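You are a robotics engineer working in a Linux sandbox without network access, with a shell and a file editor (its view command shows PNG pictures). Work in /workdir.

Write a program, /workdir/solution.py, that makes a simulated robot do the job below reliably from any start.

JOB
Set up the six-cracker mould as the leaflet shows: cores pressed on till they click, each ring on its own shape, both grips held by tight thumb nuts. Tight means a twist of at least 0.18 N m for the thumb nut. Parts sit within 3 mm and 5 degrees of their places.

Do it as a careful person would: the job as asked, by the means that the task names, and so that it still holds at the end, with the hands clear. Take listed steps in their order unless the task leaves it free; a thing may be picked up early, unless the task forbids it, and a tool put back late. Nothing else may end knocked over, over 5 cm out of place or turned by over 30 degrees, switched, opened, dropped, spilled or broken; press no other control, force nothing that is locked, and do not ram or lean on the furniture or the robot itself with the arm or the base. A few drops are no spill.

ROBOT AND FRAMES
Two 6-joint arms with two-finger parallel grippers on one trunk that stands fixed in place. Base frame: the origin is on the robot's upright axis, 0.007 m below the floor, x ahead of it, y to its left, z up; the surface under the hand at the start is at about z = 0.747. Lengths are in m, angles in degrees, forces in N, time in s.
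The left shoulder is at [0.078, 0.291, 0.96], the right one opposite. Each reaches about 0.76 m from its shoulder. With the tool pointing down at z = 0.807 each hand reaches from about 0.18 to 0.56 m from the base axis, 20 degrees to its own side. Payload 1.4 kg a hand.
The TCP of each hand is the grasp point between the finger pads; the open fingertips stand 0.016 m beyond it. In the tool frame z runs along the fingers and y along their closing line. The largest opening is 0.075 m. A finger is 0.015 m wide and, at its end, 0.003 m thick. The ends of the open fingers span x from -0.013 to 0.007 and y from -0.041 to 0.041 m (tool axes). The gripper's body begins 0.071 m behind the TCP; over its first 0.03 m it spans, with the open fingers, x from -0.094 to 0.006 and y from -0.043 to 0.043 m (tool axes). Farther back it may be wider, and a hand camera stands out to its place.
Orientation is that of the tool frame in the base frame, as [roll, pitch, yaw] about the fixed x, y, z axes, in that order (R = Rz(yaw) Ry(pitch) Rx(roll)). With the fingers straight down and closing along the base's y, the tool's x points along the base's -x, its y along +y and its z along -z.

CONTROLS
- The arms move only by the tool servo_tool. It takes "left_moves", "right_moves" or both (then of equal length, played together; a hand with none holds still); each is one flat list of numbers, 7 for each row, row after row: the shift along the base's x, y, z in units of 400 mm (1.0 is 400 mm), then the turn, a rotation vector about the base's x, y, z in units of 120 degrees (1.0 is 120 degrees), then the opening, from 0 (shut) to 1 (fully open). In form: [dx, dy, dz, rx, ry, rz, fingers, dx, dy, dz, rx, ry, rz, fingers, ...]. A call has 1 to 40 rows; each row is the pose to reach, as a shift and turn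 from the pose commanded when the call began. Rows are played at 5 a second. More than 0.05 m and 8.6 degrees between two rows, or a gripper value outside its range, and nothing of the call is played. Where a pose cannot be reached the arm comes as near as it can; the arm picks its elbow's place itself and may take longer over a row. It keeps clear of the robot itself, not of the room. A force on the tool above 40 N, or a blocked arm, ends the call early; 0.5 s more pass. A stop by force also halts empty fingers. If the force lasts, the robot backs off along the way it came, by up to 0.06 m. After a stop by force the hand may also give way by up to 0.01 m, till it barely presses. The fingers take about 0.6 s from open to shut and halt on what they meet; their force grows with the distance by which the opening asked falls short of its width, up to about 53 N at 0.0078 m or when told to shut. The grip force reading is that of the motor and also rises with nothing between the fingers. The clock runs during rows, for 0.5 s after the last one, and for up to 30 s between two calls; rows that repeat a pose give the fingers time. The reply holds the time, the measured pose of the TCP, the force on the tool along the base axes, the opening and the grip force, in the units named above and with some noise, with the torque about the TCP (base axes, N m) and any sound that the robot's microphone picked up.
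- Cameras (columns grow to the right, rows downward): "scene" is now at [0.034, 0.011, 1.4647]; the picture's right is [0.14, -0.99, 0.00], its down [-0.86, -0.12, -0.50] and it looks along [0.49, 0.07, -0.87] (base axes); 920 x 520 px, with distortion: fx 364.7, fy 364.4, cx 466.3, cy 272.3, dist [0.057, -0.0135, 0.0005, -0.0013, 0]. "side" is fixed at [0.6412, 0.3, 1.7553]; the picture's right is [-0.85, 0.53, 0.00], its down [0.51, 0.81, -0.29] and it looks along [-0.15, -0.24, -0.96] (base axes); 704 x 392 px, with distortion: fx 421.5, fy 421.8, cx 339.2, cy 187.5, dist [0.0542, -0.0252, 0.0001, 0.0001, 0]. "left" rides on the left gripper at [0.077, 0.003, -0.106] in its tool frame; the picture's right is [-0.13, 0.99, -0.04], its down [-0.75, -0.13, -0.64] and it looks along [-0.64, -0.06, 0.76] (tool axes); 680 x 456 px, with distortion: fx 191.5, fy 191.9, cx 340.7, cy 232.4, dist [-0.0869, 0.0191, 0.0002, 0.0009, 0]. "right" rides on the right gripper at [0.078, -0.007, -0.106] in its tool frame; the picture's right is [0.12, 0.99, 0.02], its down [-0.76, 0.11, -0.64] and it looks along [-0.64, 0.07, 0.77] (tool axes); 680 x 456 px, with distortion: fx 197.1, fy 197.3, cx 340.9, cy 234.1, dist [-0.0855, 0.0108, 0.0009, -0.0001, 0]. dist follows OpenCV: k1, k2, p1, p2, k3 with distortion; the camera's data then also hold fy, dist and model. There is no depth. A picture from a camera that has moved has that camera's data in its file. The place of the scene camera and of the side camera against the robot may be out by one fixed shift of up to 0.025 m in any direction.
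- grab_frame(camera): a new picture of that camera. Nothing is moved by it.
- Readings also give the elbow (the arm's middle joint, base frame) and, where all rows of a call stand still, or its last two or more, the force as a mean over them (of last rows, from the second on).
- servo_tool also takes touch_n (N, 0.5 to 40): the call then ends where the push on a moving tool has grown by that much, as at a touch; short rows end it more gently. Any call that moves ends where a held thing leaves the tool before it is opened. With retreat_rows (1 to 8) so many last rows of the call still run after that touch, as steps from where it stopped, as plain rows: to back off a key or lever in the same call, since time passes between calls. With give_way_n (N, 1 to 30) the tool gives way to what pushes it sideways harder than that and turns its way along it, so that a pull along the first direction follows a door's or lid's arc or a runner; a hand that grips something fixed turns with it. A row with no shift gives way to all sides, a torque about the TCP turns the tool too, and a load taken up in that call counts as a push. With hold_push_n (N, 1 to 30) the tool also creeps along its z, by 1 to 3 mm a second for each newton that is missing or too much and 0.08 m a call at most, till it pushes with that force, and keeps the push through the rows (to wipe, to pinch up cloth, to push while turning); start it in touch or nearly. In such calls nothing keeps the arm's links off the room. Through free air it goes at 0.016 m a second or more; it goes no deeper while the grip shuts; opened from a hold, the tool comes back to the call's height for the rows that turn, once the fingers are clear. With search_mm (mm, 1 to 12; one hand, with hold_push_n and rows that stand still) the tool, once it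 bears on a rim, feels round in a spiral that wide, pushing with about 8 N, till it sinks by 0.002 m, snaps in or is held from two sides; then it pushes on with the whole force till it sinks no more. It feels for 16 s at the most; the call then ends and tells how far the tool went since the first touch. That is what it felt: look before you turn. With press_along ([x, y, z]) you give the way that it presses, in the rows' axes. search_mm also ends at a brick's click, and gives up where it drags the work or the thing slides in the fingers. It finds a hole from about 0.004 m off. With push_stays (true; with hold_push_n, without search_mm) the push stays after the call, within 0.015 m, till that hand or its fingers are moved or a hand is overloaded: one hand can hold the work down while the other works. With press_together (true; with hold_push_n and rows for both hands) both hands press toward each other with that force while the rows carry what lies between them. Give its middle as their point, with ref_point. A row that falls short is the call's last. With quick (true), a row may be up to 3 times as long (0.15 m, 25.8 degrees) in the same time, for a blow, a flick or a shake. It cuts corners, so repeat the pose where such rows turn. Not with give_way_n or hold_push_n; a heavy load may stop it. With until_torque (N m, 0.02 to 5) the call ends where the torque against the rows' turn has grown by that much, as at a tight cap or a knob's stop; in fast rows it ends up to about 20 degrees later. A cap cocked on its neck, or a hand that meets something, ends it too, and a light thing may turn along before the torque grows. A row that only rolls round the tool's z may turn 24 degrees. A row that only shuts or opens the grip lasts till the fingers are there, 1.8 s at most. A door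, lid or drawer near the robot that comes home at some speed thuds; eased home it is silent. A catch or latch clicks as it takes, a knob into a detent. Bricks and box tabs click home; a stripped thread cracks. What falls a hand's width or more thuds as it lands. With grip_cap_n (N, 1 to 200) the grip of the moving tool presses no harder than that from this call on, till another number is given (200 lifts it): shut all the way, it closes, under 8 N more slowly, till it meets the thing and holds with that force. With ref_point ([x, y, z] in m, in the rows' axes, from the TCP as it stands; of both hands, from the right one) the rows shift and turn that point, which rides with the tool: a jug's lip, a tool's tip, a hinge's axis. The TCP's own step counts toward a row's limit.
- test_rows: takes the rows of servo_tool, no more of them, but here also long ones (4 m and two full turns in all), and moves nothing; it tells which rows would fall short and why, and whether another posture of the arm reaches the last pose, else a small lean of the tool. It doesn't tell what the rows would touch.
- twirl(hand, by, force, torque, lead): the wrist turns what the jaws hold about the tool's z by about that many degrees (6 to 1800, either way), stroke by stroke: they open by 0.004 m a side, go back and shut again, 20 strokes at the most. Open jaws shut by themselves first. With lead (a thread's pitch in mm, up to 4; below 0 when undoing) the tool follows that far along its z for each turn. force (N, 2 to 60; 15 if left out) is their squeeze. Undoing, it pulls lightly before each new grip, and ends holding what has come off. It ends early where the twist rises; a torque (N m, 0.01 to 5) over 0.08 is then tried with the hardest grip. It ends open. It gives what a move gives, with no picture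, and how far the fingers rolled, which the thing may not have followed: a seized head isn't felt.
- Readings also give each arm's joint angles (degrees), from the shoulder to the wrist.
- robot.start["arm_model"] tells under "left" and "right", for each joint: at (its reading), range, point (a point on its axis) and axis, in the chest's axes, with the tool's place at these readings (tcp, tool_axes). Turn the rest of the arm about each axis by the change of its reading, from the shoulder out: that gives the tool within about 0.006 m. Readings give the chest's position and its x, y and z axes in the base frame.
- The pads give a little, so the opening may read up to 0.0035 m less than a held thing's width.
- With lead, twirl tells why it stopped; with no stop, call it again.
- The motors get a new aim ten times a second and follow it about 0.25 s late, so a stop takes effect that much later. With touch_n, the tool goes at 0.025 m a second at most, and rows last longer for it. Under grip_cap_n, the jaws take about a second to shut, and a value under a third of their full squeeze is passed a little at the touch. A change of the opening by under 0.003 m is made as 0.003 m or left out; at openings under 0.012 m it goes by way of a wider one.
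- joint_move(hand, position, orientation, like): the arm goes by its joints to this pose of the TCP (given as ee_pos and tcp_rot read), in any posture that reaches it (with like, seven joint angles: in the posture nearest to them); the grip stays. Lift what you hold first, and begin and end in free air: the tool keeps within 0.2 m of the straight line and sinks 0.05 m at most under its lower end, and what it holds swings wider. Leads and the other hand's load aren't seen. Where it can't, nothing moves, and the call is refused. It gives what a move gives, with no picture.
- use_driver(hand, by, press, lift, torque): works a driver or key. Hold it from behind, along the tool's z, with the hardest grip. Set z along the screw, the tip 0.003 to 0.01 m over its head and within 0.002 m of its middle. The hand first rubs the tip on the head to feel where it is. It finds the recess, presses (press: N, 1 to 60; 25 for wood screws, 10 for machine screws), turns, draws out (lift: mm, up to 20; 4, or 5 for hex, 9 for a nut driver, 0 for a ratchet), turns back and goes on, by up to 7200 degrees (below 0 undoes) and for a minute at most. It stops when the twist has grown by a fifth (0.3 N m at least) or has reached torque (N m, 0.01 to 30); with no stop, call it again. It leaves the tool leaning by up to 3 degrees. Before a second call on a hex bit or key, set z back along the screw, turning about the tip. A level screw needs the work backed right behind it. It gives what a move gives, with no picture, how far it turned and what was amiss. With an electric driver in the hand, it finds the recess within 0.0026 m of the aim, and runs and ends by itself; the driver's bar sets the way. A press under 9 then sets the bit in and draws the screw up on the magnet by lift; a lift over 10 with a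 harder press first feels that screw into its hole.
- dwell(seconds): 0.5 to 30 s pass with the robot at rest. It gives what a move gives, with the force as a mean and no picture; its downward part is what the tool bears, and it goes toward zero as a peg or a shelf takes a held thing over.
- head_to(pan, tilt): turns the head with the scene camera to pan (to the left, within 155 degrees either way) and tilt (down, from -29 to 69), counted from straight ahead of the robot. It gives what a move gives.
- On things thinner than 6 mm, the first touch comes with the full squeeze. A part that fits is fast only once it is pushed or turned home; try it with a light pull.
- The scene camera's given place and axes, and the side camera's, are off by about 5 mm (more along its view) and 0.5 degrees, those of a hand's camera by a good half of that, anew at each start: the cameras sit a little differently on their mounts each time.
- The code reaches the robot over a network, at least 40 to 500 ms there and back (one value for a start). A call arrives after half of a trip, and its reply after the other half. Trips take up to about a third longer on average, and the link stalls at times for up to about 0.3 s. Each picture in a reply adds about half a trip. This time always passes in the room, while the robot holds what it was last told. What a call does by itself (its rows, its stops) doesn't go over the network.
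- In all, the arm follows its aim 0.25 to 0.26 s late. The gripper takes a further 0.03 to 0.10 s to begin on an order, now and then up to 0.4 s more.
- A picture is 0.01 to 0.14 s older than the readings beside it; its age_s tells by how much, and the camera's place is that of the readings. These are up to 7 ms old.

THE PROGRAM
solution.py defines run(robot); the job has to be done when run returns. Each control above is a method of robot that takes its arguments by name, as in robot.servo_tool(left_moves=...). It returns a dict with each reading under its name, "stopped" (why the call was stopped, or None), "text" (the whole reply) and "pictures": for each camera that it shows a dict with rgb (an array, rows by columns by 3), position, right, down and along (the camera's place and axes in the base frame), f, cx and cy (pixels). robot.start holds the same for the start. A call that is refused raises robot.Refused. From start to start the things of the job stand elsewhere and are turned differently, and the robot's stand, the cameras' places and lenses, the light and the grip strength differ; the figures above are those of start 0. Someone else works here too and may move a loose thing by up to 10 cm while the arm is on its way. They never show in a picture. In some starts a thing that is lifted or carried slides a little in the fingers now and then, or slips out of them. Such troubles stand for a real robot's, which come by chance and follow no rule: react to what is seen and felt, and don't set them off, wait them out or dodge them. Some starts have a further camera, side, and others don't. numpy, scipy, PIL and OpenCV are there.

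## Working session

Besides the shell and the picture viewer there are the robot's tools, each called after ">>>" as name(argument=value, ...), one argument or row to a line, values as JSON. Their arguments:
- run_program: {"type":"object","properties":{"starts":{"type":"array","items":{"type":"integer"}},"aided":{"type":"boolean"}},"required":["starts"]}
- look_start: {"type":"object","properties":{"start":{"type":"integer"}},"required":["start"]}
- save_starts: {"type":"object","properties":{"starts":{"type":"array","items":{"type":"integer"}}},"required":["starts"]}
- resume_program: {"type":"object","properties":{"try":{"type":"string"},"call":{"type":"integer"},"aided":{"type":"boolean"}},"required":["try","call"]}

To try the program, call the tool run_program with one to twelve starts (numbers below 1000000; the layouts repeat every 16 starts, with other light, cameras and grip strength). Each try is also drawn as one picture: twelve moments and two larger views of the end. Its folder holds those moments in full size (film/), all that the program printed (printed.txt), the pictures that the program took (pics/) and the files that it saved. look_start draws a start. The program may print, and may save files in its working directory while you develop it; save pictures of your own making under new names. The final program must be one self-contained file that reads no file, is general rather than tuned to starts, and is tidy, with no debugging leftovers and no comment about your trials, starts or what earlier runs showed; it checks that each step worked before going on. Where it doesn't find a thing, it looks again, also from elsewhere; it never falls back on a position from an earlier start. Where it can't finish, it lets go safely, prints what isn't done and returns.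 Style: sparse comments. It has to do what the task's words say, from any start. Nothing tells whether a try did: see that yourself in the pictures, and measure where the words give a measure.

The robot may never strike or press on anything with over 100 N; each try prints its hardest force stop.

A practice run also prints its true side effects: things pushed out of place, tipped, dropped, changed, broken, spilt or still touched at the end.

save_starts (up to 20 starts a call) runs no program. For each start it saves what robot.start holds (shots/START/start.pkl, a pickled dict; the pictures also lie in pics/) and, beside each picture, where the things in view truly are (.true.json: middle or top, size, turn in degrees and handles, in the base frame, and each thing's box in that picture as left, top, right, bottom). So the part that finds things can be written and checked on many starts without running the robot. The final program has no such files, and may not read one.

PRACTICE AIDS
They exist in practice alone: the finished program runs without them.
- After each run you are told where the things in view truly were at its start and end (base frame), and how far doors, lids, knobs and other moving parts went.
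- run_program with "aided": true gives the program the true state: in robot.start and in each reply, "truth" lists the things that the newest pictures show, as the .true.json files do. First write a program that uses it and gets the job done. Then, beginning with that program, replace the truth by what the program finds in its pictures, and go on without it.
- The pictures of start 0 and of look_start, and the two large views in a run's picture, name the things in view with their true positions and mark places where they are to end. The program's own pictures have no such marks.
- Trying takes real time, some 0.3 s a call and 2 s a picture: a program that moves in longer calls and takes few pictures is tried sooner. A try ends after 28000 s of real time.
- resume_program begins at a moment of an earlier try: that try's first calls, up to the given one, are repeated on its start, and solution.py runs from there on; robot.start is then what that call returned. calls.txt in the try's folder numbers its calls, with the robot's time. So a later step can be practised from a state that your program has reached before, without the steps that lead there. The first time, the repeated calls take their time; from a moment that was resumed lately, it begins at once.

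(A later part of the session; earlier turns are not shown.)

```bash
cd /workdir && cat dev/src/c_parts.py && cat dev/ed.py && cat dev/sim.sh
```

```text
# ---------------------------------------------------------------- the parts, at their nominal size

PAD_PLACES = [("green", 0.040, 0.078), ("pink", 0.040, 0.0), ("yellow", 0.040, -0.078),
              ("yellow", -0.040, 0.078), ("pink", -0.040, 0.0), ("green", -0.040, -0.078)]
SIDES = {"green": 4, "pink": 6, "yellow": 32}
PAD_WIDTH = {"green": 0.0408, "pink": 0.0429, "yellow": 0.0444}
PAD_TURN = {"green": 0.0, "pink": np.pi / 6, "yellow": 0.0}
RING_WIDTH = {"green": 0.052, "pink": 0.054, "yellow": 0.0566}
PLATE_TOP, PLATE_FOOT, PIN_TOP, STUD_TOP, STUD_Y, DOWEL_X = -0.007, -0.022, 0.012, 0.025, 0.146, 0.045
BOARD_THICKNESS, NUT_TRAVEL = 0.009, 0.005
FIRM_TWIST = 0.28  # beyond the joints' friction: well over the 0.18 N m asked for
COUNTS = {"grip": 2, "green": 2, "pink": 2, "yellow": 2, "nut": 2, "core": 6}
SYMMETRY = {"grip": 180, "green": 90, "pink": 60}
SMALL = ("core", "nut")


def part_shape(kind, k):
    """A loose part about its middle, as it stands in the mould: a core's hole and a nut's collar face down."""
    if kind == "core":
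        return [Prism("white", 24, k * 0.018, k * -0.013, k * 0.013, bevel=k * 0.0022)]
    if kind == "nut":
        return [Prism("yellow", 24, k * 0.026, k * -0.0028, k * 0.0087, bevel=k * 0.0013)]
    if kind == "grip":
        return [Prism("brown", 4, k * 0.130, k * -0.010, k * 0.010, length=k * 0.036)]
    return [Prism(kind, SIDES[kind], k * RING_WIDTH[kind], k * -0.010, k * 0.010, k * 0.0027, turn=PAD_TURN[kind])]


def plate_shape(k):
    return [Prism("white", 4, k * 0.17, k * PLATE_FOOT, k * PLATE_TOP, length=k * 0.32)]


def pad_tops(k):
    """The coloured tops, in the plate's frame: origin between them, x away from the robot."""
    return [Prism(c, SIDES[c], k * PAD_WIDTH[c], 0, 0, centre=(k * x, k * y), turn=PAD_TURN[c])
            for c, x, y in PAD_PLACES]


def plate_fittings(k):
    """What stands on the plate: pads, pins, dowels and studs."""
    posts = [(x, y, PIN_TOP) for _, x, y in PAD_PLACES]
    posts += [(x, y, PIN_TOP if x else STUD_TOP) for x in (-DOWEL_X, 0, DOWEL_X) for y in (-STUD_Y, STUD_Y)]
    return pad_tops(k) + [Prism("white", 8, k * 0.006, 0, k * top, centre=(k * x, k * y)) for x, y, top in posts]


class Part:
    """A part to be put in: inspected once it is known which way up it lies, verified once a hand has seen it."""

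    def __init__(self, kind, k, T, failures=0):
        self.kind, self.shape, self.T = kind, part_shape(kind, k), T
        self.body = self.shape[0]
        self.half_height = k * 0.0075 if kind == "nut" else self.body.high
        self.half_width = self.body.offsets.min()
        self.bulk = self.body.points * [1, 1, 0] + np.sign(self.body.points) * self.half_height * UP
        self.pinch = UP * (0.0105 - self.half_height if kind == "nut" else 0.003)
        self.overhang = 0.002 * (kind == "nut")
        self.azimuths = rad(np.arange(0, 360, SYMMETRY.get(kind, 15)))
        self.small = kind in SMALL
        self.seat, self.inspected, self.verified, self.failures = None, not self.small, False, failures

    @property
    def middle(self):
        return self.T[:3, 3]

    @property
    def lying(self):
        return abs(self.T[2, 2]) < 0.5

    @property
    def upright(self):
        return self.T[2, 2] >= 0.5

    @property
    def leaning(self):
        return self.kind == "nut" and bool(0.5 <= self.T[2, 2] < 0.975)

    @property
    def points(self):
        return apply(self.T, self.bulk)

    def width(self, by_ends=False):
        return 2 * (self.half_height if by_ends else self.half_width)

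    def distance(self, point):
        point = apply(inv(self.T), point)
        return max(*(self.body.normals @ point - self.body.offsets), abs(point[2]) - self.half_height)

    def attitudes(self):
        """The ways in which it may rest, as far as is known."""
        if not self.inspected:
            return [np.eye(3)] + [rot_z(a) @ rot_y(np.pi / 2) for a in rad(np.arange(0, 180, 15))]
        if not self.small:
            return [rot_z(a) for a in rad(np.arange(0, SYMMETRY.get(self.kind, 1), 5 if self.kind == "grip" else 10))]
        if self.lying:
            return [rot_z(angle_of(self.T[:, 2]) + a) @ rot_y(np.pi / 2) for a in rad(np.arange(-45, 46, 15))]
        return [rot_x(0 if self.upright else np.pi)] + [self.T[:3, :3]] * int(abs(self.T[2, 2]) < 0.98)

    def settle(self, level):
        """It has been left on a surface, where it rocks onto its nearest face."""
        if self.lying:
            R, height = rot_z(angle_of(self.T[:, 2])) @ rot_y(np.pi / 2), self.half_width
        else:
            R, height = rot_z(yaw_of(self.T)), self.half_height
        self.T, self.inspected = pose([*self.middle[:2], level + height], R), not self.small

    def __str__(self):
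        return self.kind + " ring" * (self.kind in SIDES)


class Seat:
    """Where a part goes on the plate. At entry above that it meets its pin, pad or stud; at clear it passes all."""

    def __init__(self, kind, k, place, entry, clear):
        self.kind, self.place, self.entry, self.clear = kind, pose(k * np.array(place)), k * entry, k * clear
        self.part, self.done = None, False
        self.small = kind in SMALL
        self.sunk = 0.55 * self.entry if self.small else 0.0026
        steps = 0.0012 * np.array([0, 0, 0, 1, -1, 0, 2, -2, 3, -3])
        self.tries = 0.6 * np.r_[0, steps, steps] if kind == "nut" else steps

    @property
    def finished(self):
        """Whether there is nothing more to do here: the part is home, or it is in and has been tried often enough."""
        return self.done or self.part is not None and self.part.failures > 3

    def vacate(self):
        self.part.seat, self.part.inspected = None, not self.small
        self.part, self.done = None, False

    def hand_for(self, plate, T, hold):
        """The hand pose near T at which a part, held so, is in this seat."""
        goal = plate @ self.place
        off = inv(goal) @ T @ hold
        if tilt_of(off) > rad(14):
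            raise Trouble(f"a {self.kind} has turned in the fingers")
        yaw = wrap(yaw_of(off), rad(SYMMETRY[self.kind])) if self.kind in SYMMETRY else 0
        turn = np.cross(off[:3, 2], UP) - UP * yaw
        R = rot(goal[:3, :3] @ turn) @ T[:3, :3]
        return pose(goal[:3, 3] - R @ hold[:3, 3], R)

    def __str__(self):
        x, y = np.sign(self.place[:2, 3]).astype(int)
        return f"{['', 'far ', 'near '][x]}{['middle', 'left', 'right'][y]} {self.kind}{' ring' * (self.kind in SIDES)}"


def leaflet_steps(k):
    return [[Seat("core", k, (x, y, 0.013), 0.0098, 0.010) for _, x, y in PAD_PLACES],
            [Seat(colour, k, (x, y, 0.003), 0.007, 0.033) for colour, x, y in PAD_PLACES],
            [Seat("grip", k, (0, y, 0.003), 0.031, 0.032) for y in (STUD_Y, -STUD_Y)],
            [Seat("nut", k, (0, y, 0.0258), 0.0064, 0.007) for y in (STUD_Y, -STUD_Y)]]


def darkest_spot(view, T, spots, inner, outer):
    """The spot at which circles of the inner radii are darkest against those of the outer ones, and by what share."""
    def light(radii):
        circles = np.vstack([r * heading(rad(np.arange(0, 360, 20))) for r in radii])
        return np.log(view.sample(view.rgb, view.project(apply(T, spots[:, None] + circles)))[..., 1] + 5)

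    hole, rim = light(inner), light(outer)
    depth = np.minimum(rim, np.percentile(rim, 30, axis=1, keepdims=True)).mean(1) - hole.mean(1)
    return spots[depth.argmax()], 1 - np.exp(-depth.max())


def squareness(view, part):
    """How squarely a camera looks at the nearer end of a part."""
    eye = apply(inv(part.T), view.eye)
    return (abs(eye[2]) - part.half_height) / norm(eye)


def is_reversed(view, part):
    """Whether a part's ends are the other way round than thought. A nut's bore shows farther out at its collar."""
    end, r = np.sign(apply(inv(part.T), view.eye)[2]), part.half_width
    if part.kind == "nut":
        spots = end * np.arange(0.003, 0.011, 0.0004)[:, None] * UP
        mouth = darkest_spot(view, part.T @ pose(part.body.centre), spots, (0.001, 0.002), (0.0055,))[0]
        measure = abs(mouth[2]) / (0.52 * r)
    else:
        spots = disc(0.003, 0.0007, [end * part.half_height])
        measure = darkest_spot(view, part.T, spots, (0.1 * r, 0.22 * r), (0.65 * r,))[1] / 0.25
    note('  hole', part, 'tilt %.0f cos %.2f measure %.2f' % (deg(tilt_of(part.T)), squareness(view, part), measure))  # dev
    return (measure > 1) == (end > 0)


def find_bore(view, nut, T):
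    """A nut's pose, shifted across the line of sight to where its bore shows."""
    spot, darkness = darkest_spot(view, T, disc(0.006, 0.0005, [nut.half_height]), (0.001, 0.002), (0.0055,))
    spots = apply(T, disc(0.005, 0.0003) + spot)
    light = view.sample(view.rgb, view.project(spots))[:, 1]
    dark, bright = np.percentile(light, (10, 65))
    sight = np.average(spots, 0, np.clip(0.7 - (light - dark) / (bright - dark + 1), 1e-6, 0.4)) - view.eye
    mouth = apply(T, nut.half_height * UP) - view.eye
    return shifted(T, sight * norm(mouth) / norm(sight) - mouth), darkness


def find_plate(view, z, k, slack, others=()):
    """Pose of the plate from any two of its pads, or None. slack: how wrong the camera's pose may be, up to 1."""
    shape, spots = pad_tops(k), {}
    for colour in SIDES:
        centres, areas = view.blobs(colour, 25)
        places = view.on_level(centres, z) if len(centres) else np.zeros((0, 3))
        spots[colour] = [p for p, a in zip(places, areas) if 0.1 < a * (view.pixel_size(p) / 0.04) ** 2 < 4]
    guesses = []
    for (c1, *p1), (c2, *p2) in itertools.combinations(PAD_PLACES, 2):
        model = k * np.array([p1 + [0], p2 + [0]])
        for a, b in itertools.product(spots[c1], spots[c2]):
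            stretch = norm(b - a) / norm(model[1] - model[0])
            R = rot_z(angle_of(b - a) - angle_of(model[1] - model[0]))
            if abs(stretch - 1) < 0.1 + 0.25 * slack and R[0, 0] > 0:
                origin = (a + b) / 2 - stretch * R @ model.mean(0)
                pads = [(c, origin + stretch * k * R @ [x, y, 0]) for c, x, y in PAD_PLACES]
                support = sum(max([0] + [1 - norm(p - s) / 0.025 for s in spots[c]]) for c, p in pads)
                guesses.append((support, pose(view.eye + (origin - view.eye) / stretch, R)))
    sigma = [0.05, 0.05, 0.05, 0.08 * slack, 0.08 * slack, 0.2]
    reaches = (10, 7, 5, 3, 2) if slack > 0.5 else (5, 3, 2)
    guesses.sort(key=lambda guess: -guess[0])
    fits = [Fit([view], shape, T, sigma, others, reaches) for support, T in guesses[:3] if support > 2.4]
    best = max(fits, key=lambda f: f.share, default=None)
    return best if best and best.share > 0.35 else None
def sub(f,a,b,n=1):
    f='/workdir/dev/src/'+f+'.py'; s=open(f).read(); assert a in s,(f,a); assert n!=1 or s.count(a)==1,('many',f,a); open(f,'w').write(s.replace(a,b))
def between(f,a,z,b):
    f='/workdir/dev/src/'+f+'.py'; s=open(f).read(); i=s.index(a); j=s.index(z,i) if z else len(s); open(f,'w').write(s[:i]+b+s[j:])
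# sim.sh "benches" "seeds"
export OMP_NUM_THREADS=1; cd /workdir; A=(); B=(); i=0
for s in $2; do for b in $1; do if ((i++%2)); then A+=($b:$s); else B+=($b:$s); fi; done; done
python3 dev/n2.py ${A[@]} > /tmp/a.txt 2>&1 & python3 dev/n2.py ${B[@]} > /tmp/b.txt 2>&1; wait; cat /tmp/a.txt /tmp/b.txt | sort -n > /tmp/sim.txt
```

```bash
cd /workdir && cat dev/src/i_handling.py
```

```text
# ---------------------------------------------------------------- handling the parts

class Worker(Cell):
    """The single operations of the job. Each checks its result and raises Trouble if it failed."""

    def regrasp(self, move):
        """The planned grasp adapted to where the part is now seen, and the opening for it."""
        poses = grasps(move.part, move.part.T, move.lean, move.by_ends)[0]
        costs, openings = Room(self.bench, move.part).rate(move.arm, poses, move.part.width(move.by_ends))
        turns = abs(wrap(np.array([azimuth_of(T) for T in poses]) - azimuth_of(move.pick)))
        off = norm(apply(poses, [PINCH])[:, 0] - move.part.middle, axis=1)
        costs = np.where(turns < rad(50), costs + 3 * turns + 150 * off, np.inf)
        if costs.min() == np.inf:
            raise Trouble(f"there is no room to take a {move.part}")
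        return poses[costs.argmin()], openings[costs.argmin()]

    def feel_level(self, arm, part, T):
        """Rests the finger tips on the board beside a low part, which tells how low it lies."""
        arm.bear(arm.solve(shifted(T, -0.004 * UP)), 2)
        foot = min(part.middle[2] - part.half_height, apply(part.T, part.body.points)[:, 2].min())
        rise = apply(arm.tool, FINGER[:2])[:, 2].min() - foot
        note('  felt', mm(rise), self.robot.last[arm.name + '_contact_force'])  # dev
        if abs(rise) < 0.007:
            part.T = shifted(part.T, rise * UP)

    def take(self, move):
        arm, part = move.arm, move.part
        arm.opening = FULL_GAP
        self.approach(arm, move.pick, 0.04, rad(3.5))
        first = arm.look()
        self.bench.align(first, part.middle)
        self.locate(part, [first], 0.007)
        T, opening = self.regrasp(move)
        arm.fingers(opening)
        drift = np.zeros(3)
        for tolerance in np.array([0.004, 0.005, 0.006]) + 0.002 * (self.bench.inset(part.middle) < 0):
            middle = part.middle
            arm.land(shifted(T, -drift), 0.04, free=True)
            drift += 0.4 * np.clip((arm.tool - T)[:3, 3], -0.004, 0.004)
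            if part.kind == "nut" and not part.lying:
                self.feel_level(arm, part, T)
                self.sight(part, [arm.look()], 0.006)
            else:
                self.sight(part, [first, arm.look()], 0.003)
            T = shifted(T, part.middle - middle)
            miss = (apply(arm.tool, PINCH) - apply(T, PINCH)) @ rot_z(azimuth_of(T))
            note('  landed', mm(miss), 'opening', mm(opening))  # dev
            if norm(miss * [1, 0.5, 1]) < tolerance:
                break
            arm.rise(0.03)
        else:
            raise Trouble(f"the hand does not get to a {part}")
        hold = pose((inv(arm.tool) @ part.T)[:3, 3] * [1, 0, 1], (inv(T) @ part.T)[:3, :3])
        if not arm.clasp(part.width(move.by_ends)):
            raise Trouble(f"the fingers did not close on a {part}")
        arm.held, arm.hold = part, hold
        arm.rise(0.04)
        self.check_hold(arm, arm.look(), 0.002, 0.0015)

    def check_hold(self, arm, view, level_sigma, height_sigma):
        """Fits the held part anew, for it may have slid in the fingers."""
        part = arm.held
        if not arm.gripping:
            raise Trouble(f"a {part} slipped out of the fingers")
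        sigma, axes = [level_sigma, 0.0003, height_sigma, 0.005, 0.04, 0.01], rot_z(azimuth_of(view.tool))
        fit = Fit([view], part.shape, view.tool @ arm.hold, sigma, reaches=(8, 5, 3, 2), axes=axes)
        snap(view, [(part.shape, fit.T)], f'held {fit.merit:.2f} {fit.count}')  # dev
        d = difference(fit.T, view.tool @ arm.hold).reshape(2, 3) @ rot_z(azimuth_of(view.tool)); note('  held', mm(d[0]), deg(d[1]).round(1), 'merit %.2f' % fit.merit, 'gap', mm(arm.gap - arm.width))  # dev
        if part.kind == "nut" and part.upright:
            arm.hold = inv(view.tool) @ find_bore(view, part, view.tool @ arm.hold)[0]
        elif fit.merit > 0.3:
            arm.hold = inv(view.tool) @ fit.T

    def let_go(self, arm):
        """Takes the load off the arm, opens as far as there is room and lifts the hand away."""
        part, arm.held = arm.held, None
        arm.relax()
        arm.fingers(Room(self.bench, part).rate(arm, shifted(arm.tool, 0.004 * UP), arm.gap + 0.001)[1])
        arm.rise(0.035)

    def set_down(self, arm, place):
        part = arm.held
        self.approach(arm, place, 0.04)
        self.check_hold(arm, arm.look(), 0.001, 0.002)
        T = shifted(place, (self.bench.board[2, 3] - 0.003 - apply(place @ arm.hold, part.bulk)[:, 2].min()) * UP)
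        arm.land(T, 0.04)
        arm.bear(arm.solve(T), 1.5)
        note('  set down', mm(difference(arm.tool, T)[:3]), 'tilt %.0f' % deg(tilt_of(part.T)))  # dev
        self.let_go(arm)
        part.settle(self.bench.board[2, 3])

    def rake(self, ring):
        """Draws a far ring nearer with a grip, and lays that back; tells whether there was a way to."""
        grips = [part for part in self.bench.loose if part.kind == "grip"]
        for grip in grips:
            grip.overhang = grip.body.offsets[0] - 0.01
        try:
            move = cheapest(move for grip in grips for move in Planner(self.bench, self.hands, ring).rakings(grip))
            note('RAKE', self.robot.n, ring, mm(ring.middle), 'cost %.1f' % move.cost, move.cost < np.inf and (move.arm.name, mm(move.place[[0, -1], :3, 3]).tolist(), int(deg(azimuth_of(move.place[0]))), deg(move.lean), 180 - deg(tilt_of(move.place[0]))))  # dev
            if move.cost == np.inf:
                return False
            self.take(move)
        finally:
            for grip in grips:
                grip.overhang = 0.0
        arm, ring.verified, ring.failures = move.arm, False, ring.failures + 1
        self.approach(arm, move.place[0], 0.045)
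        arm.land(move.place[0], 0.045)
        servo({arm: arm.tracing(move.place)})
        arm.rise(0.05)
        self.set_down(arm, move.pick)
        return True

    def plate_seen(self, view):
        """The plate's pose as it appears to a hand, with that arm's errors in it."""
        fit = self.bench.fit_plate(view, [0.004, 0.004, 0.004, 0.008, 0.008, 0.015], (12, 8, 5, 3, 2))
        if fit.count < 25 or fit.found < 0.3:
            raise Trouble("the hand does not find the plate")
        return fit.T

    def sight_seat(self, arm, seat):
        """The plate, the held part's offset from its seat, and the direction from that part to the camera."""
        view = arm.look()
        self.check_hold(arm, view, 0.0007, 0.002)
        plate, middle = self.plate_seen(view), (view.tool @ arm.hold)[:3, 3]
        return plate, middle - (plate @ seat.place)[:3, 3], (view.eye - middle) / norm(view.eye - middle)

    def insert(self, move):
        """Brings the held part onto its pin, pad or stud, and returns the joint angles at which it is home.

        One camera tells poorly how far off a small part is held. One that misses rests at a known height, which
        tells it. So a nut is first set down beside its stud's middle on purpose."""
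        arm, part, seat = move.arm, move.part, move.seat
        self.approach(arm, move.place, seat.clear + 0.03)
        arm.land(shifted(move.place, (seat.clear + 0.01) * UP), 0.02, free=True)
        plate = self.sight_seat(arm, seat)[0]
        note('  plate seen', mm(difference(plate @ seat.place, self.bench.plate @ seat.place)))  # dev
        T, drift, doubt, sunk, arm.sounds = move.place, np.zeros(3), 12.0 * seat.small, seat.sunk, []
        probing = part.kind == "nut"
        for step in seat.tries:
            T = seat.hand_for(plate, T, arm.hold)
            aside = rot_z(azimuth_of(T)) @ ((0, 0.004, 0) if probing else (step, 0, 0))
            home = shifted(T, aside - drift)
            arm.land(shifted(home, (seat.entry - 0.003) * UP), seat.clear - seat.entry + 0.022)
            arm.bear(arm.solve(home), 3, 0.04)
            seen, off, sight = self.sight_seat(arm, seat)
            moved = ((seen - plate) @ seat.place)[:3, 3] * [1, 1, 0]
            axes = rot_z(azimuth_of(T)); note('  peck', self.robot.n, part.kind, mm(off @ axes), 'aimed', mm(step), 'drift', mm(drift @ axes)[:2], 'moved', mm(moved @ axes)[:2], 'motor', mm(difference(arm.tool, home)[:3] @ axes))  # dev
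            plate, drift = shifted(plate, moved), drift + 0.4 * np.clip(off + moved - aside, -0.003, 0.003) * [1, 1, 0]
            height = seat.clear - 0.006
            while not seat.small and seat.sunk < off[2] < height:
                arm.wiggle(shifted(home, off[2] * UP), 3)
                arm.bear(arm.solve(home), 3)
                height, off = off[2] - 0.001, self.sight_seat(arm, seat)[1]
                note('  wiggle', self.robot.n, part.kind, mm(off @ axes))  # dev
            centred = norm(off[:2]) < 0.006 and (not seat.small or norm(np.cross(off - 0.001 * UP, sight)) < 0.003)
            if centred and off[2] < sunk and not probing:
                seat.part, part.seat, part.failures = part, seat, 0
                return arm.solve(home)
            beside = probing and abs(off @ T[:3, 1]) > 0.002
            if seat.small and beside == probing and -0.008 < seat.entry - off[2] < 0.0035 + 0.004 * beside:
                probing, doubt = False, max(doubt, 4 * (off[2] > seat.entry + 0.002))
                unexplained = (seat.entry - off[2]) / (doubt * sight[2] ** 2 + 1)
                arm.hold = shifted(arm.hold, doubt * sight[2] * unexplained * sight @ T[:3, :3])
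                doubt, sunk = doubt / (doubt * sight[2] ** 2 + 1) / 2, seat.sunk - unexplained
            arm.rise(max(seat.entry - off[2], 0) + 0.008)
        raise Trouble(f"the {seat} does not go on")

    def press(self, arm, seat, home):
        for force in (13, 20, 26, 31, 35):
            if arm.sounds or arm.bear(home, force, may_stop=True)["stopped"]:
                break
            note('  press', force, arm.sounds, self.robot.last[arm.name + '_contact_force'], mm(difference(arm.tool, arm.true_pose(home))[:3]))  # dev
        seat.done = any("snap" in sound or "click" in sound for sound in arm.sounds)
        arm.bear(home, 0)

    def press_again(self, seat):
        """Takes hold of a part that is not quite home and presses it once more."""
        part = seat.part
        move = Planner(self.bench, self.hands, part).to_seat([seat])
        if move.cost == np.inf:
            raise Trouble(f"the {seat} is out of reach")
        arm = move.arm
        arm.opening = self.regrasp(move)[1]
        self.approach(arm, move.place, 0.035)
        T = self.plate_seen(arm.look()) @ inv(self.bench.plate) @ move.place
        arm.land(T)
        home, arm.hold, arm.sounds = arm.solve(T), inv(T) @ part.T, []
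        if arm.clasp(part.width()) and part.kind == "core":
            self.press(arm, seat, home)
            low = arm.tool[2, 3]
            arm.bear(home, -4)
            seat.done |= arm.tool[2, 3] < low + 0.004
            arm.bear(home, 3)
        elif arm.gripping:
            arm.wiggle(T, 3)
            arm.bear(home, 8)
        self.let_go(arm)
        self.confirm(arm, seat)

    def confirm(self, arm, seat):
        """Looks whether a part that the hand has left sits as it should."""
        part, view = seat.part, arm.look()
        part.T, place = self.bench.plate @ seat.place, self.plate_seen(view) @ seat.place
        shape = [part.body.filled()] if part.body.wall else part.shape
        fit = Fit([view], shape, place, [0.0007, 0.0007, 0.003, 0.04, 0.04, 0.03], self.bench.solids(part), (6, 4, 2))
        off = inv(place) @ fit.T
        snap(view, [(shape, fit.T)], f'seated {fit.merit:.2f}')  # dev
        note('  confirm', self.robot.n, seat, mm(off[:3, 3]), 'tilt %.1f merit %.2f' % (deg(tilt_of(off)), fit.merit))  # dev
        if fit.merit < (0.2 if seat.small else 0.1) and not seat.done:
            seat.vacate()
            raise Trouble(f"the {seat} has left its place")
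        if not seat.small:
            seat.done = off[2, 3] < seat.sunk and tilt_of(off) < rad(4.5)
        if not seat.done and part.kind != "nut":
            raise Trouble(f"the {seat} is not home")

    def put_in(self, move):
        arm, seat = move.arm, move.seat
        home = self.insert(move)
        if seat.kind == "core":
            self.press(arm, seat, home)
        self.let_go(arm)
        self.confirm(arm, seat)

    def circle_nut(self, arm, pinch, lean, azimuths):
        """The hand's pose at a nut for any azimuth. The arm's errors change as it turns, so it looks thrice."""
        points = {}
        for azimuth in np.linspace(azimuths[-1], azimuths[0], 3):
            self.approach(arm, round_nut(apply(self.bench.plate, pinch), azimuth, lean), 0.035)
            with contextlib.suppress(Trouble):
                points[azimuth] = apply(self.plate_seen(arm.look()), pinch)
        note('  circle', [mm(p - apply(self.bench.plate, pinch)).tolist() for p in points.values()])  # dev
        if not points:
            raise Trouble("the hand does not find the plate")
        marks, columns = list(points), np.transpose(list(points.values()))
        return lambda azimuth: round_nut(np.stack([np.interp(azimuth, marks, c) for c in columns], -1), azimuth, lean)

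    def tighten(self, seat):
        """Runs a nut down its stud, stroke by stroke, and twists it tight."""
        nut = seat.part
        pinch = seat.place[:3, 3] + nut.pinch + (0.002 - self.bench.k * NUT_TRAVEL) * UP
        arm, lean, azimuths = Planner(self.bench, self.hands, nut).stroke(apply(self.bench.plate, pinch))
        note('tighten', seat, arm.name, deg(lean).round(), deg(azimuths[[0, -1]]).round())  # dev
        opening = arm.opening = nut.width() + 0.014
        hand_at = self.circle_nut(arm, pinch, lean, azimuths)
        arm.land(hand_at(azimuths[0]))
        turned_by, idle_twists, limit = 0.0, [0.08], 0.21
        for _ in range(60):
            if not arm.clasp(nut.width(), 40):
                break
            note('  grip', self.robot.n, mm((arm.tool - hand_at(azimuths[0]))[:3, 3] @ rot_z(azimuths[0])), mm(arm.gap), 'twist', arm.twist)  # dev
            stopped = servo({arm: arm.tracing(hand_at(azimuths), 2)}, may_stop=True, until_torque=limit)["stopped"]
            turned_by += wrap(azimuths[0] - azimuth_of(arm.tool))
            now = azimuths[0] - wrap(azimuths[0] - azimuth_of(arm.tool)); note('  stroke', self.robot.n, deg(turned_by).round(), mm((arm.tool - hand_at(now))[:3, 3] @ rot_z(now)), 'twist', arm.twist, (stopped or '')[:18])  # dev
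            if stopped or arm.twist > np.median(idle_twists) + 0.12:
                start, limit = min(azimuths.mean() + rad(25), azimuths[0]), min(limit + 0.03, 0.3)
                self.swing_back(arm, hand_at, start, opening)
                end = max(start - rad(70), azimuths[-1])
                seat.done = self.twist_tight(arm, hand_at, start, end, np.median(idle_twists))
            else:
                idle_twists.append(arm.twist)
            if seat.done or turned_by > rad(9 * 360):
                break
            self.swing_back(arm, hand_at, azimuths[0], opening)
        self.let_go(arm)
        self.confirm(arm, seat)
        if not seat.done:
            raise Trouble(f"the {seat} does not get tight")

    def swing_back(self, arm, hand_at, azimuth, opening):
        """Opens, and turns the hand about a nut to a new azimuth."""
        arm.relax(opening)
        turn = wrap(azimuth - azimuth_of(arm.tool))
        shares = np.linspace(0, 1, int(abs(turn) / rad(7)) + 3)
        heights = 0.005 * np.minimum(3 * np.sin(np.pi * shares), 1)
        servo({arm: arm.tracing([shifted(T, h * UP) for T, h in zip(hand_at(azimuth + (shares - 1) * turn), heights)])})
        for _ in range(3):
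            short = hand_at(azimuth)[2, 3] - arm.tool[2, 3]
            if abs(short) > 0.0025:
                servo({arm: [arm.above(arm.aim, short)] * 2})

    def twist_tight(self, arm, hand_at, start, end, idle_twist):
        """Turns on in small steps until the twist is well over the one asked for; tells whether it got there."""
        arm.fingers(0)
        twists = [0.0]
        for azimuth in np.arange(start, end, -rad(3)):
            if servo({arm: arm.tracing(hand_at(azimuth - rad([0, 3])))}, may_stop=True)["stopped"]:
                break
            twists.append(arm.twist - max(idle_twist, 0.08))
            if np.mean(twists[-2:]) > FIRM_TWIST or (len(twists) > 6 and max(twists[-3:]) < 0.06):
                break
        note('  twists', np.array(twists), round(idle_twist, 2), arm.sounds)  # dev
        return np.mean(twists[-2:]) > FIRM_TWIST

    def plate_holds(self, distance):
        """How each hand takes the plate to slide it: by a near dowel, or by the grip on that."""
        bench, room = self.bench, Room(self.bench)
        for arm, seat in zip(self.arms, bench.steps[2]):
            height, width = (0.008, 0.036) if seat.part else (0.005, 0.006)
            poses = bench.plate @ hand_pose(bench.k * np.array([-DOWEL_X, -arm.side * STUD_Y, height]), 0, LEANS)
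            costs, openings = room.rate(arm, poses, bench.k * width)
            costs[arm.spare(shifted(poses, (distance + 0.015) * bench.plate[:3, 0])) < 0] += 10
            best = (costs + lean_cost(LEANS - rad(25))).argmin()
            if costs[best] == np.inf:
                raise Trouble("there is no room to take the plate")
            yield arm, poses[best], openings[best], bench.k * width

    def slide_board(self, distance):
        """Both hands lead the plate away from the robot by a distance, bearing down so that the board goes along."""
        bench, way, holds = self.bench, self.bench.plate[:3, 0], {}
        for arm, T, opening, width in list(self.plate_holds(distance)):
            arm.opening = opening
            self.approach(arm, T, 0.035, alone=False)
            holds[arm] = self.plate_seen(arm.look()) @ inv(bench.plate) @ T
            arm.land(holds[arm])
            note('  at plate', mm(difference(arm.tool, holds[arm])[:3]))  # dev
            if not arm.clasp(width):
                arm.fingers(opening)
                arm.bear(arm.solve(shifted(holds[arm], -0.003 * (UP + way))), 2)
                if not arm.clasp(width):
                    raise Trouble("the fingers did not close on the plate")
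            note('slide', mm(distance), arm.name, deg(np.pi - tilt_of(T)).round(), mm(arm.gap), 'board', mm(bench.board[:2, 3]))  # dev
        gone = np.zeros(3)
        for pull in np.sign(distance) * np.array([7, 10, 13]):
            steps = np.linspace(gone @ way, distance, int(abs(distance - gone @ way) / 0.004) + 2)
            paths = {arm: [arm.pushing(arm.solve(shifted(T, s * way)), pull * way - 7 * UP) for s in steps]
                     for arm, T in holds.items()}
            servo({arm: [*np.linspace(arm.aim, path[0], 6), *path[1:]] for arm, path in paths.items()})
            gone = np.mean([(arm.tool - T)[:3, 3] for arm, T in holds.items()], 0)
            note('  gone', mm(gone), [self.robot.last[a.name + '_contact_force'] for a in holds])  # dev
            if (distance - gone @ way) * np.sign(distance) < 0.01:
                break
        servo({arm: np.linspace(arm.aim, arm.q, 7) for arm in holds})
        bench.move_plate(shifted(bench.plate, 0.95 * gone))
        for arm in holds:
            self.let_go(arm)

    def recover(self):
        """Puts down what a hand still holds and lifts the hands off the work."""
        for arm in self.arms:
            arm.read(self.robot.dwell(seconds=0.5))
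            part = arm.held
            if part and not part.seat and arm.clasp():
                arm.relax()
                arm.rise(0.03)
                place = Planner(self.bench, self.hands, part).put_aside(arm)
                if place is not None:
                    self.set_down(arm, place)
            if self.bench and arm.tool[2, 3] < self.bench.plate[2, 3] + 0.05:
                self.let_go(arm)
            arm.held = None
```

```bash
cd /workdir && cat dev/src/j_job.py dev/src/h_cell.py
```

```text
# ---------------------------------------------------------------- the job

EASY_REACH, LONGEST_DRAW = {"core": 0.595, "nut": 0.56, **dict.fromkeys(SIDES, 0.63)}, 0.135
MOST_SETBACKS, MOST_ROUNDS = 8, 40
FAILURES = (Trouble, ValueError, IndexError, ZeroDivisionError, cv2.error)  # an empty picture ends in these


class Job(Worker):
    """Decides what to do next."""

    busy = None

    def wanted_draw(self):
        """How far the board has to be drawn up to bring the seats and the rings within easy reach."""
        bench = self.bench
        places = [(seat.kind, apply(bench.plate, seat.place[:3, 3])) for seat in bench.seats if seat.small]
        places += [(part.kind, part.middle) for part in bench.loose if part.kind in SIDES]
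        for draw in np.arange(0, LONGEST_DRAW, 0.005):
            if all(min(arm.distance(X - draw * bench.plate[:3, 0]) for arm in self.hands) < EASY_REACH[kind]
                   for kind, X in places):
                return draw
        return LONGEST_DRAW

    def deliver(self, part, seats, shunned=None):
        """Brings a part into one of the seats by as many moves as that needs; with no seats, just out of the way."""
        self.busy = part
        for _ in range(5):
            if not part.inspected:
                self.inspect(part)
            planner = Planner(self.bench, self.hands, part, shunned)
            level = part.upright and not part.leaning and not self.bench.over_plate(part.middle)
            move = planner.to_seat(seats) if level else NO_MOVE
            if move.cost > 3:
                detour = planner.to_spot(seats)
                move = cheapest([move, detour._replace(cost=detour.cost + 1.5)])
            note('MOVE', self.robot.n, part.kind, mm(part.middle), 'tilt %.0f' % deg(tilt_of(part.T)), 'cost %.1f' % move.cost, move.cost < np.inf and (move.arm.name, int(round(deg(move.lean))), int(deg(azimuth_of(move.pick))), str(move.seat), mm(move.place[:3, 3]).tolist(), int(deg(azimuth_of(move.place))), int(180 - deg(tilt_of(move.place)))))  # dev
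            if move.cost == np.inf:
                return False
            self.take(move)
            if move.seat:
                self.put_in(move)
                return True
            self.set_down(move.arm, move.place)
            if not seats:
                return True
        raise Trouble(f"a {part} does not get to its place")

    def make_room(self, part):
        """Moves one of a part's neighbours away from it; tells whether there was one that could be moved."""
        gaps = {other: other.distance(part.middle) for other in self.bench.loose if other is not part}
        neighbours = [other for other in sorted(gaps, key=gaps.get) if gaps[other] < part.half_width + 0.04]
        return any(self.deliver(other, [], part) for other in neighbours)

    def beyond_reach(self, part):
        return part.kind in SIDES and all(
            arm.distance(part.middle) > 0.6 and arm.spare(grasps(part, part.T, LEANS)).max() < rad(3)
            for arm in self.hands)

    def draw_board(self, draw):
        """Secures a part that might fall off the table or stay behind; once there is none, draws the board up."""
        bench = self.bench
        parts = [part for part in bench.loose if bench.on_brink(part.middle, part.lying)]
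        ahead = [part for part in parts if bench.inset(part.middle) < 0]
        parts = [part for part in parts if part in ahead or part.failures < 3]
        parts.sort(key=lambda part: (part.failures, bench.inset(part.middle)))
        if any(self.deliver(part, []) for part in parts) or any(map(self.make_room, parts)):
            return
        if ahead:
            raise Trouble(f"a {ahead[0]} lies in the board's way")
        astride = [part for part in bench.loose if -part.half_width < bench.inset(part.middle) < 0.003]
        if not any(self.rake(part) for part in astride if part.failures < 3 and self.beyond_reach(part)):
            self.slide_board(bench.drawn - draw)

    def free(self, part):
        """Does something about a part that cannot be taken as it lies; tells whether there was anything to do."""
        arm, self.busy = self.nearest_hand(part.middle), part
        if self.beyond_reach(part):
            return self.rake(part)
        if part.verified:
            return self.make_room(part) or part.kind in SIDES and self.rake(part)
        self.locate(part, [self.look_at(arm, part.middle, height=0.08)], 0.025)
        return True

    def advance(self, step):
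        """Does one thing towards a step of the leaflet."""
        bench = self.bench
        for seat in step:
            if seat.part and not seat.finished:
                self.busy = seat.part
                return self.tighten(seat) if seat.kind == "nut" else self.press_again(seat)
        seats = [seat for seat in step if not seat.part]
        parts = [part for part in bench.loose if any(seat.kind == part.kind for seat in seats)]
        parts.sort(key=lambda p: (p.failures - 3 * bench.over_plate(p.middle), not bench.on_brink(p.middle, p.lying),
                                  p.lying, self.nearest_hand(p.middle).distance(p.middle)))
        delivered = any(self.deliver(part, [seat for seat in seats if seat.kind == part.kind]) for part in parts)
        if delivered or any(map(self.free, parts)):
            return None
        bench.phantoms = []
        self.sweep()
        raise Trouble(f"no part for the {seats[0]} can be had")

    def attempt(self, action, *arguments):
        """Tries an action and tells whether it worked; after a failure the hands are brought clear."""
        self.busy = None
        try:
            action(*arguments)
        except (*FAILURES, self.robot.Refused) as trouble:
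            note('TROUBLE', self.robot.n, trouble, [f.name for f in _tb.extract_tb(trouble.__traceback__)][1:])  # dev
            self.setbacks += 1
            if self.busy:
                self.busy.failures, self.busy.inspected = self.busy.failures + 1, not self.busy.small
            if self.setbacks > MOST_SETBACKS:
                raise
            print(f"Trying again: {trouble}")
            self.attempt(self.recover)
            return False
        return True

    def insist(self, action):
        while not self.attempt(action):
            continue
        self.setbacks = 0

    def work(self, until, action, argument):
        """Looks the bench over and does one more thing, until the goal is met."""
        for _ in range(MOST_ROUNDS):
            if until():
                return
            self.attempt(self.survey)
            save(self, ' '.join(str(int(sum(s.done for s in st))) for st in self.bench.steps))  # dev
            if self.attempt(action, argument):
                self.setbacks = 0
        raise Trouble("the work makes no headway")

    def put_back(self):
        self.survey()
        if self.bench.drawn > 0.025:
            self.slide_board(self.bench.drawn + 0.005)
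            self.survey()
        note('drawn at end', mm(self.bench.drawn))  # dev
        if self.bench.drawn > 0.035:
            raise Trouble("the board is not back in its place")

    def prepare(self):
        self.insist(self.get_bearings)
        self.attempt(self.survey)

    def assemble(self):
        bench, draw = self.bench, self.wanted_draw()
        note('k %.3f draw %.3f' % (bench.k, draw), 'board', mm(bench.board_half), 'strip', mm(bench.strip))  # dev
        if bench.drawn > 0.02: draw = 0  # dev
        if len(self.hands) > 1:
            self.work(lambda: bench.drawn > draw - 0.028, self.draw_board, draw)
        for step in bench.steps:
            if bench.steps.index(step) < self.skip: continue  # dev
            self.work(lambda: all(seat.finished for seat in step), self.advance, step)
        self.insist(self.put_back)

    def withdraw(self):
        for action in (self.recover, self.overview):
            with contextlib.suppress(*FAILURES, self.robot.Refused):
                action()


def run(robot):
    job = Job(robot)
    try:
        job.prepare()
        job.assemble()
    except (*FAILURES, robot.Refused) as trouble:
        print(f"Stopping: {trouble}")
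        job.withdraw()
    undone = [str(seat) for seat in (job.bench.seats if job.bench else sum(leaflet_steps(1), [])) if not seat.done]
    print("Not done: " + ", ".join(undone) if undone else "The mould is set up.")


# ---------------------------------------------------------------- looking and getting about

# Reach, bearing off the plate, height, azimuth, lean and roll of the views in which a hand gets to know its errors.
CALIBRATION_VIEWS = [
    (0.50, 0, 0.15, 0, 35, 0), (0.58, 0, 0.12, 0, 45, 0), (0.50, 18, 0.11, -50, 30, 20),
    (0.44, 12, 0.10, -30, 15, 0), (0.38, 25, 0.10, -45, 5, 0), (0.36, 0, 0.17, 0, 35, 0),
    (0.42, -12, 0.10, 30, 15, 0), (0.50, -14, 0.11, 45, 30, -20), (0.53, 0, 0.09, 0, 20, 25),
    (0.44, 0, 0.08, 0, 0, 0), (0.38, -10, 0.08, 75, -5, 0), (0.52, 5, 0.08, -10, 15, -25)]
WORK_HEIGHT = 0.775  # rough height of the pads, until the cameras have measured it
CUBE = np.array(list(itertools.product((-1, 1), repeat=3)))


class Cell:
    """The robot at the bench: what it sees and how it gets about."""

    def __init__(self, robot):
        self.robot, self.arms = robot, [Arm(robot, "left"), Arm(robot, "right")]
        self.arms[1].twin, self.arms[0].twin = self.arms
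        self.palette, self.head_error = Palette(), np.eye(4)
        self.bench, self.hands, self.centre = None, [], np.array([0.6, 0, WORK_HEIGHT])
        self.setbacks, self.whim = 0, np.random.default_rng(0)

    def route(self, arm, goal):
        """Swings to these joint angles, lifted at the shoulder as little as clears everything."""
        ways = [np.array([arm.q, goal]) - [0, lift, 0, 0, 0, 0] for lift in rad([0, 2, 4, 7, 10, 14, 19, 25])]
        blocked = [0]
        if self.bench and arm in self.hands:
            opening = max(arm.gap, arm.opening)
            room, points = Room(self.bench, arm.held), hand_points(arm, opening)
            if arm.held:
                load = apply(arm.hold, np.vstack([arm.held.bulk * [share, share, 1] for share in (0.2, 0.6, 1)]))
                points = np.vstack([points, np.pad(load, ((0, 0), (0, 2)))])
            qs = np.array([np.linspace(*way, 30) for way in ways])
            poses = arm.footing @ forward(arm.side, qs + arm.joint_error(goal, 0))
            clearance = room.clearance(poses, points + [0, 0, 0, 0.018, 0.012])
            blocked = (clearance < 0).sum(1) + (body_clearance(arm.side, qs, opening) < 0.004).sum(1)
        way = ways[np.argmin(blocked)]
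        arm.swing(*(way if way is not ways[0] else []), goal)

    def park(self, arm):
        outward = np.clip(rad(30) - arm.side * arm.bearing(self.centre), 0, rad(50))
        q = np.r_[-outward, rad([-15, 90, 65, 0, 0])]
        if abs(arm.q - q).max() > rad(4):
            self.route(arm, q)

    def approach(self, arm, T, height=0.0, lift=0.0, alone=True):
        """Brings the hand to some height over a pose, and higher still by a lift at the shoulder."""
        for other in self.arms:
            if alone and other is not arm:
                self.park(other)
        self.route(arm, arm.above(arm.solve(T), height) - [0, lift, 0, 0, 0, 0])

    def overview(self):
        for arm in self.arms:
            self.park(arm)
        picture = self.robot.grab_frame(camera="scene")["pictures"]["scene"]
        view = View(picture, self.head_error @ camera_pose(picture), self.palette)
        view.hide(TRUNK_CORNER * CUBE[1::2], 2)
        for arm in self.arms:
            tool, _, joints = chain(arm.side, arm.q)
            joints = [arm.root - 0.03 * UP, *joints[1:5], apply(tool, PALM.mean(0))]
            for ends in zip(joints, joints[1:]):
                view.hide(np.vstack([end + 0.042 * CUBE for end in ends]), 2)
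        return view

    def face_plate(self):
        for pan in (None, 0, 35, -35):
            if pan is not None:
                self.robot.head_to(pan=pan, tilt=50)
            view = self.overview()
            fit = find_plate(view, WORK_HEIGHT, 1, 0.15)
            if fit:
                self.centre = view.on_level(view.project(fit.T[:3, 3]), WORK_HEIGHT)[0]
                self.robot.head_to(pan=float(deg(angle_of(self.centre))), tilt=55)
                return
        raise Trouble("the plate is not to be seen")

    def tour(self, arm):
        """Pictures of the plate from many postures."""
        shots = []
        for reach, off, height, azimuth, lean, roll in CALIBRATION_VIEWS:
            bearing = arm.bearing(self.centre) - arm.side * rad(off)
            place = arm.root + min(reach, arm.distance(self.centre) - 0.02) * heading(bearing)
            place[2] = WORK_HEIGHT + height
            T = hand_pose(place, bearing - arm.side * rad(azimuth), rad(lean), arm.side * rad(roll))
            if arm.spare(T, FULL_GAP) > rad(1):
                self.approach(arm, T)
                shots.append(arm.shoot())
        return shots

    def get_bearings(self):
        """Calibrates the arms and the cameras on the plate and finds the parts."""
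        self.face_plate()
        self.hands = [arm for arm in self.arms if arm.distance(self.centre) < 0.8]
        shots, sightings, tips, plate = {arm: self.tour(arm) for arm in self.hands}, [], {}, None
        for arm in self.hands:
            views = [arm.view(*shot) for shot in shots[arm]]
            pixels = find_finger_tips(views, arm.gap)
            if pixels is not None:
                tips[arm] = (views[0], arm.gap, pixels)
            for shot, view in zip(shots[arm], views):
                fit = find_plate(view, WORK_HEIGHT, 1, 1)
                if fit:
                    unbound = Fit([view], pad_tops(1), fit.T, [1] * 6, reaches=(2, 2))
                    sightings.append(Sighting(arm, shot, view, unbound))
                    plate = fit.T
            note('calibration', arm.name, len(views), sum(s.arm is arm for s in sightings), arm in tips)  # dev
            if sum(s.arm is arm for s in sightings) < 5:
                raise Trouble(f"the {arm.name} hand does not find the plate")
        bench = Bench(*calibrate(sightings, tips, plate))
        view = self.overview()
        fit = find_plate(view, bench.plate[2, 3], bench.k, 0.15)
        if not fit:
            raise Trouble("the plate is not to be seen")
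        level = pose(fit.T[:3, 3], rot_z(yaw_of(fit.T)))
        fit = Fit([view], pad_tops(bench.k), level, [0.03] * 3 + [1e-4, 1e-4, 0.1], reaches=(2, 2))
        error = bench.plate @ inv(fit.T)
        self.head_error, view.T = error @ self.head_error, error @ view.T
        for _ in range(2):
            bench.learn_colours([view])
            bench.find_board(view)
            bench.parts = []
            bench.survey(view)
        for arm in self.hands:
            bench.learn_colours([arm.view(*shot) for shot in shots[arm]])
        bench.map_clutter(view)
        self.bench = bench

    def survey(self):
        view = self.overview()
        self.bench.track_plate(view)
        self.bench.fit_board(view)
        self.bench.survey(view)
        snap(view, [(p.shape, p.T) for p in self.bench.loose], 'survey', 200)  # dev
        if not self.bench.complete and not self.bench.search_afield:
            self.sweep()
            self.bench.survey(self.overview())
        audit(self)  # dev

    def look_at(self, arm, point, side=None, height=0.055):
        """A picture of a point from near by: low down, and from along the line of this azimuth if one is given."""
        beyond, lean, azimuth = mesh((0, 0.025, 0.05), LEANS[::2], AZIMUTHS)
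        poses = hand_pose(point + height * UP + beyond[:, None] * heading(azimuth), azimuth, lean)
        costs = Room(self.bench).rate(arm, poses, FULL_GAP)[0] + 3 * (arm.spare(poses, FULL_GAP) < rad(5)) + 20 * beyond
        costs += lean_cost(lean - rad(15)) - 0.3 * np.cos(azimuth - arm.bearing(point))
        costs += 0.5 * self.setbacks * self.whim.random(costs.shape)
        if side is not None:
            costs += 6 * np.sin(azimuth - side) ** 2
        if costs.min() == np.inf:
            raise Trouble("a place cannot be looked at")
        arm.opening = FULL_GAP
        self.approach(arm, poses[costs.argmin()])
        return arm.look()

    def nearest_hand(self, point):
        return min(self.hands, key=lambda arm: abs(arm.distance(point) - 0.4))

    def sweep(self):
        """The hands look over the board for what the head does not find."""
        bench = self.bench
        for x, y in itertools.product((-0.9, 0.3), (0.7, 0, -0.7)):
            if not bench.complete:
                point = apply(bench.board, [*bench.board_half * (x, y), 0])
                arm = self.nearest_hand(point)
                point += (np.clip(arm.distance(point), 0.24, 0.58) - arm.distance(point)) * heading(arm.bearing(point))
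                view = self.look_at(arm, point, height=0.14)
                bench.weed(view)
                bench.add_missing(view, 0.1, CLEAR)
                snap(view, [(p.shape, p.T) for p in bench.loose], 'sweep', 220)  # dev
                note('sweep', self.robot.n, len(bench.parts), bench.parts[-1], mm(bench.parts[-1].middle), round(bench.parts[-1].merit, 2))  # dev
        bench.search_afield |= not bench.complete

    def sight(self, part, views, radius):
        """Fits a loose part to a hand's pictures of it; tells whether it shows in them."""
        fit = self.bench.match(views, part, views[0].project(part.middle), radius)
        for view in views: snap(view, [(part.shape, fit.T if fit else part.T)], f'{part.kind} {fit.merit if fit else 0:.2f}')  # dev
        if fit: note('  locate', part.kind, mm(fit.T[:3, 3] - part.middle), 'tilt %.0f merit %.2f' % (deg(tilt_of(fit.T)), fit.merit))  # dev
        expected = fit and part.verified and norm(fit.T[:3, 3] - part.middle) < 0.004
        if not fit or fit.merit < (0.2 if part.kind in SIDES else 0.16 if expected else 0.26):
            return False
        part.T, part.verified = fit.T, True
        return True

    def locate(self, part, views, radius):
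        if not self.sight(part, views, radius):
            self.bench.dismiss(part)
            raise Trouble(f"a {part} is not where it was seen")

    def inspect(self, part):
        """Tells from two sides whether a core or a nut stands or lies, and which end is which."""
        arm = self.nearest_hand(part.middle)
        side = angle_of(part.T[:, 2]) + np.pi / 2 if part.lying else arm.bearing(part.middle) + np.pi / 4
        views = [self.look_at(arm, part.middle, side)]
        self.bench.align(views[0], part.middle)
        views.append(self.look_at(arm, part.middle, azimuth_of(arm.tool) + np.pi / 2))
        self.locate(part, views, 0.008)
        if part.lying and max(squareness(view, part) for view in views) < 0.65:
            views = [self.look_at(arm, part.middle, angle_of(part.T[:, 2]), 0.04), *views]
            self.locate(part, views, 0.003)
        if is_reversed(max(views, key=lambda view: squareness(view, part)), part):
            part.T = part.T @ pose(2 * part.body.centre, rot_x(np.pi))
        part.inspected = True
```

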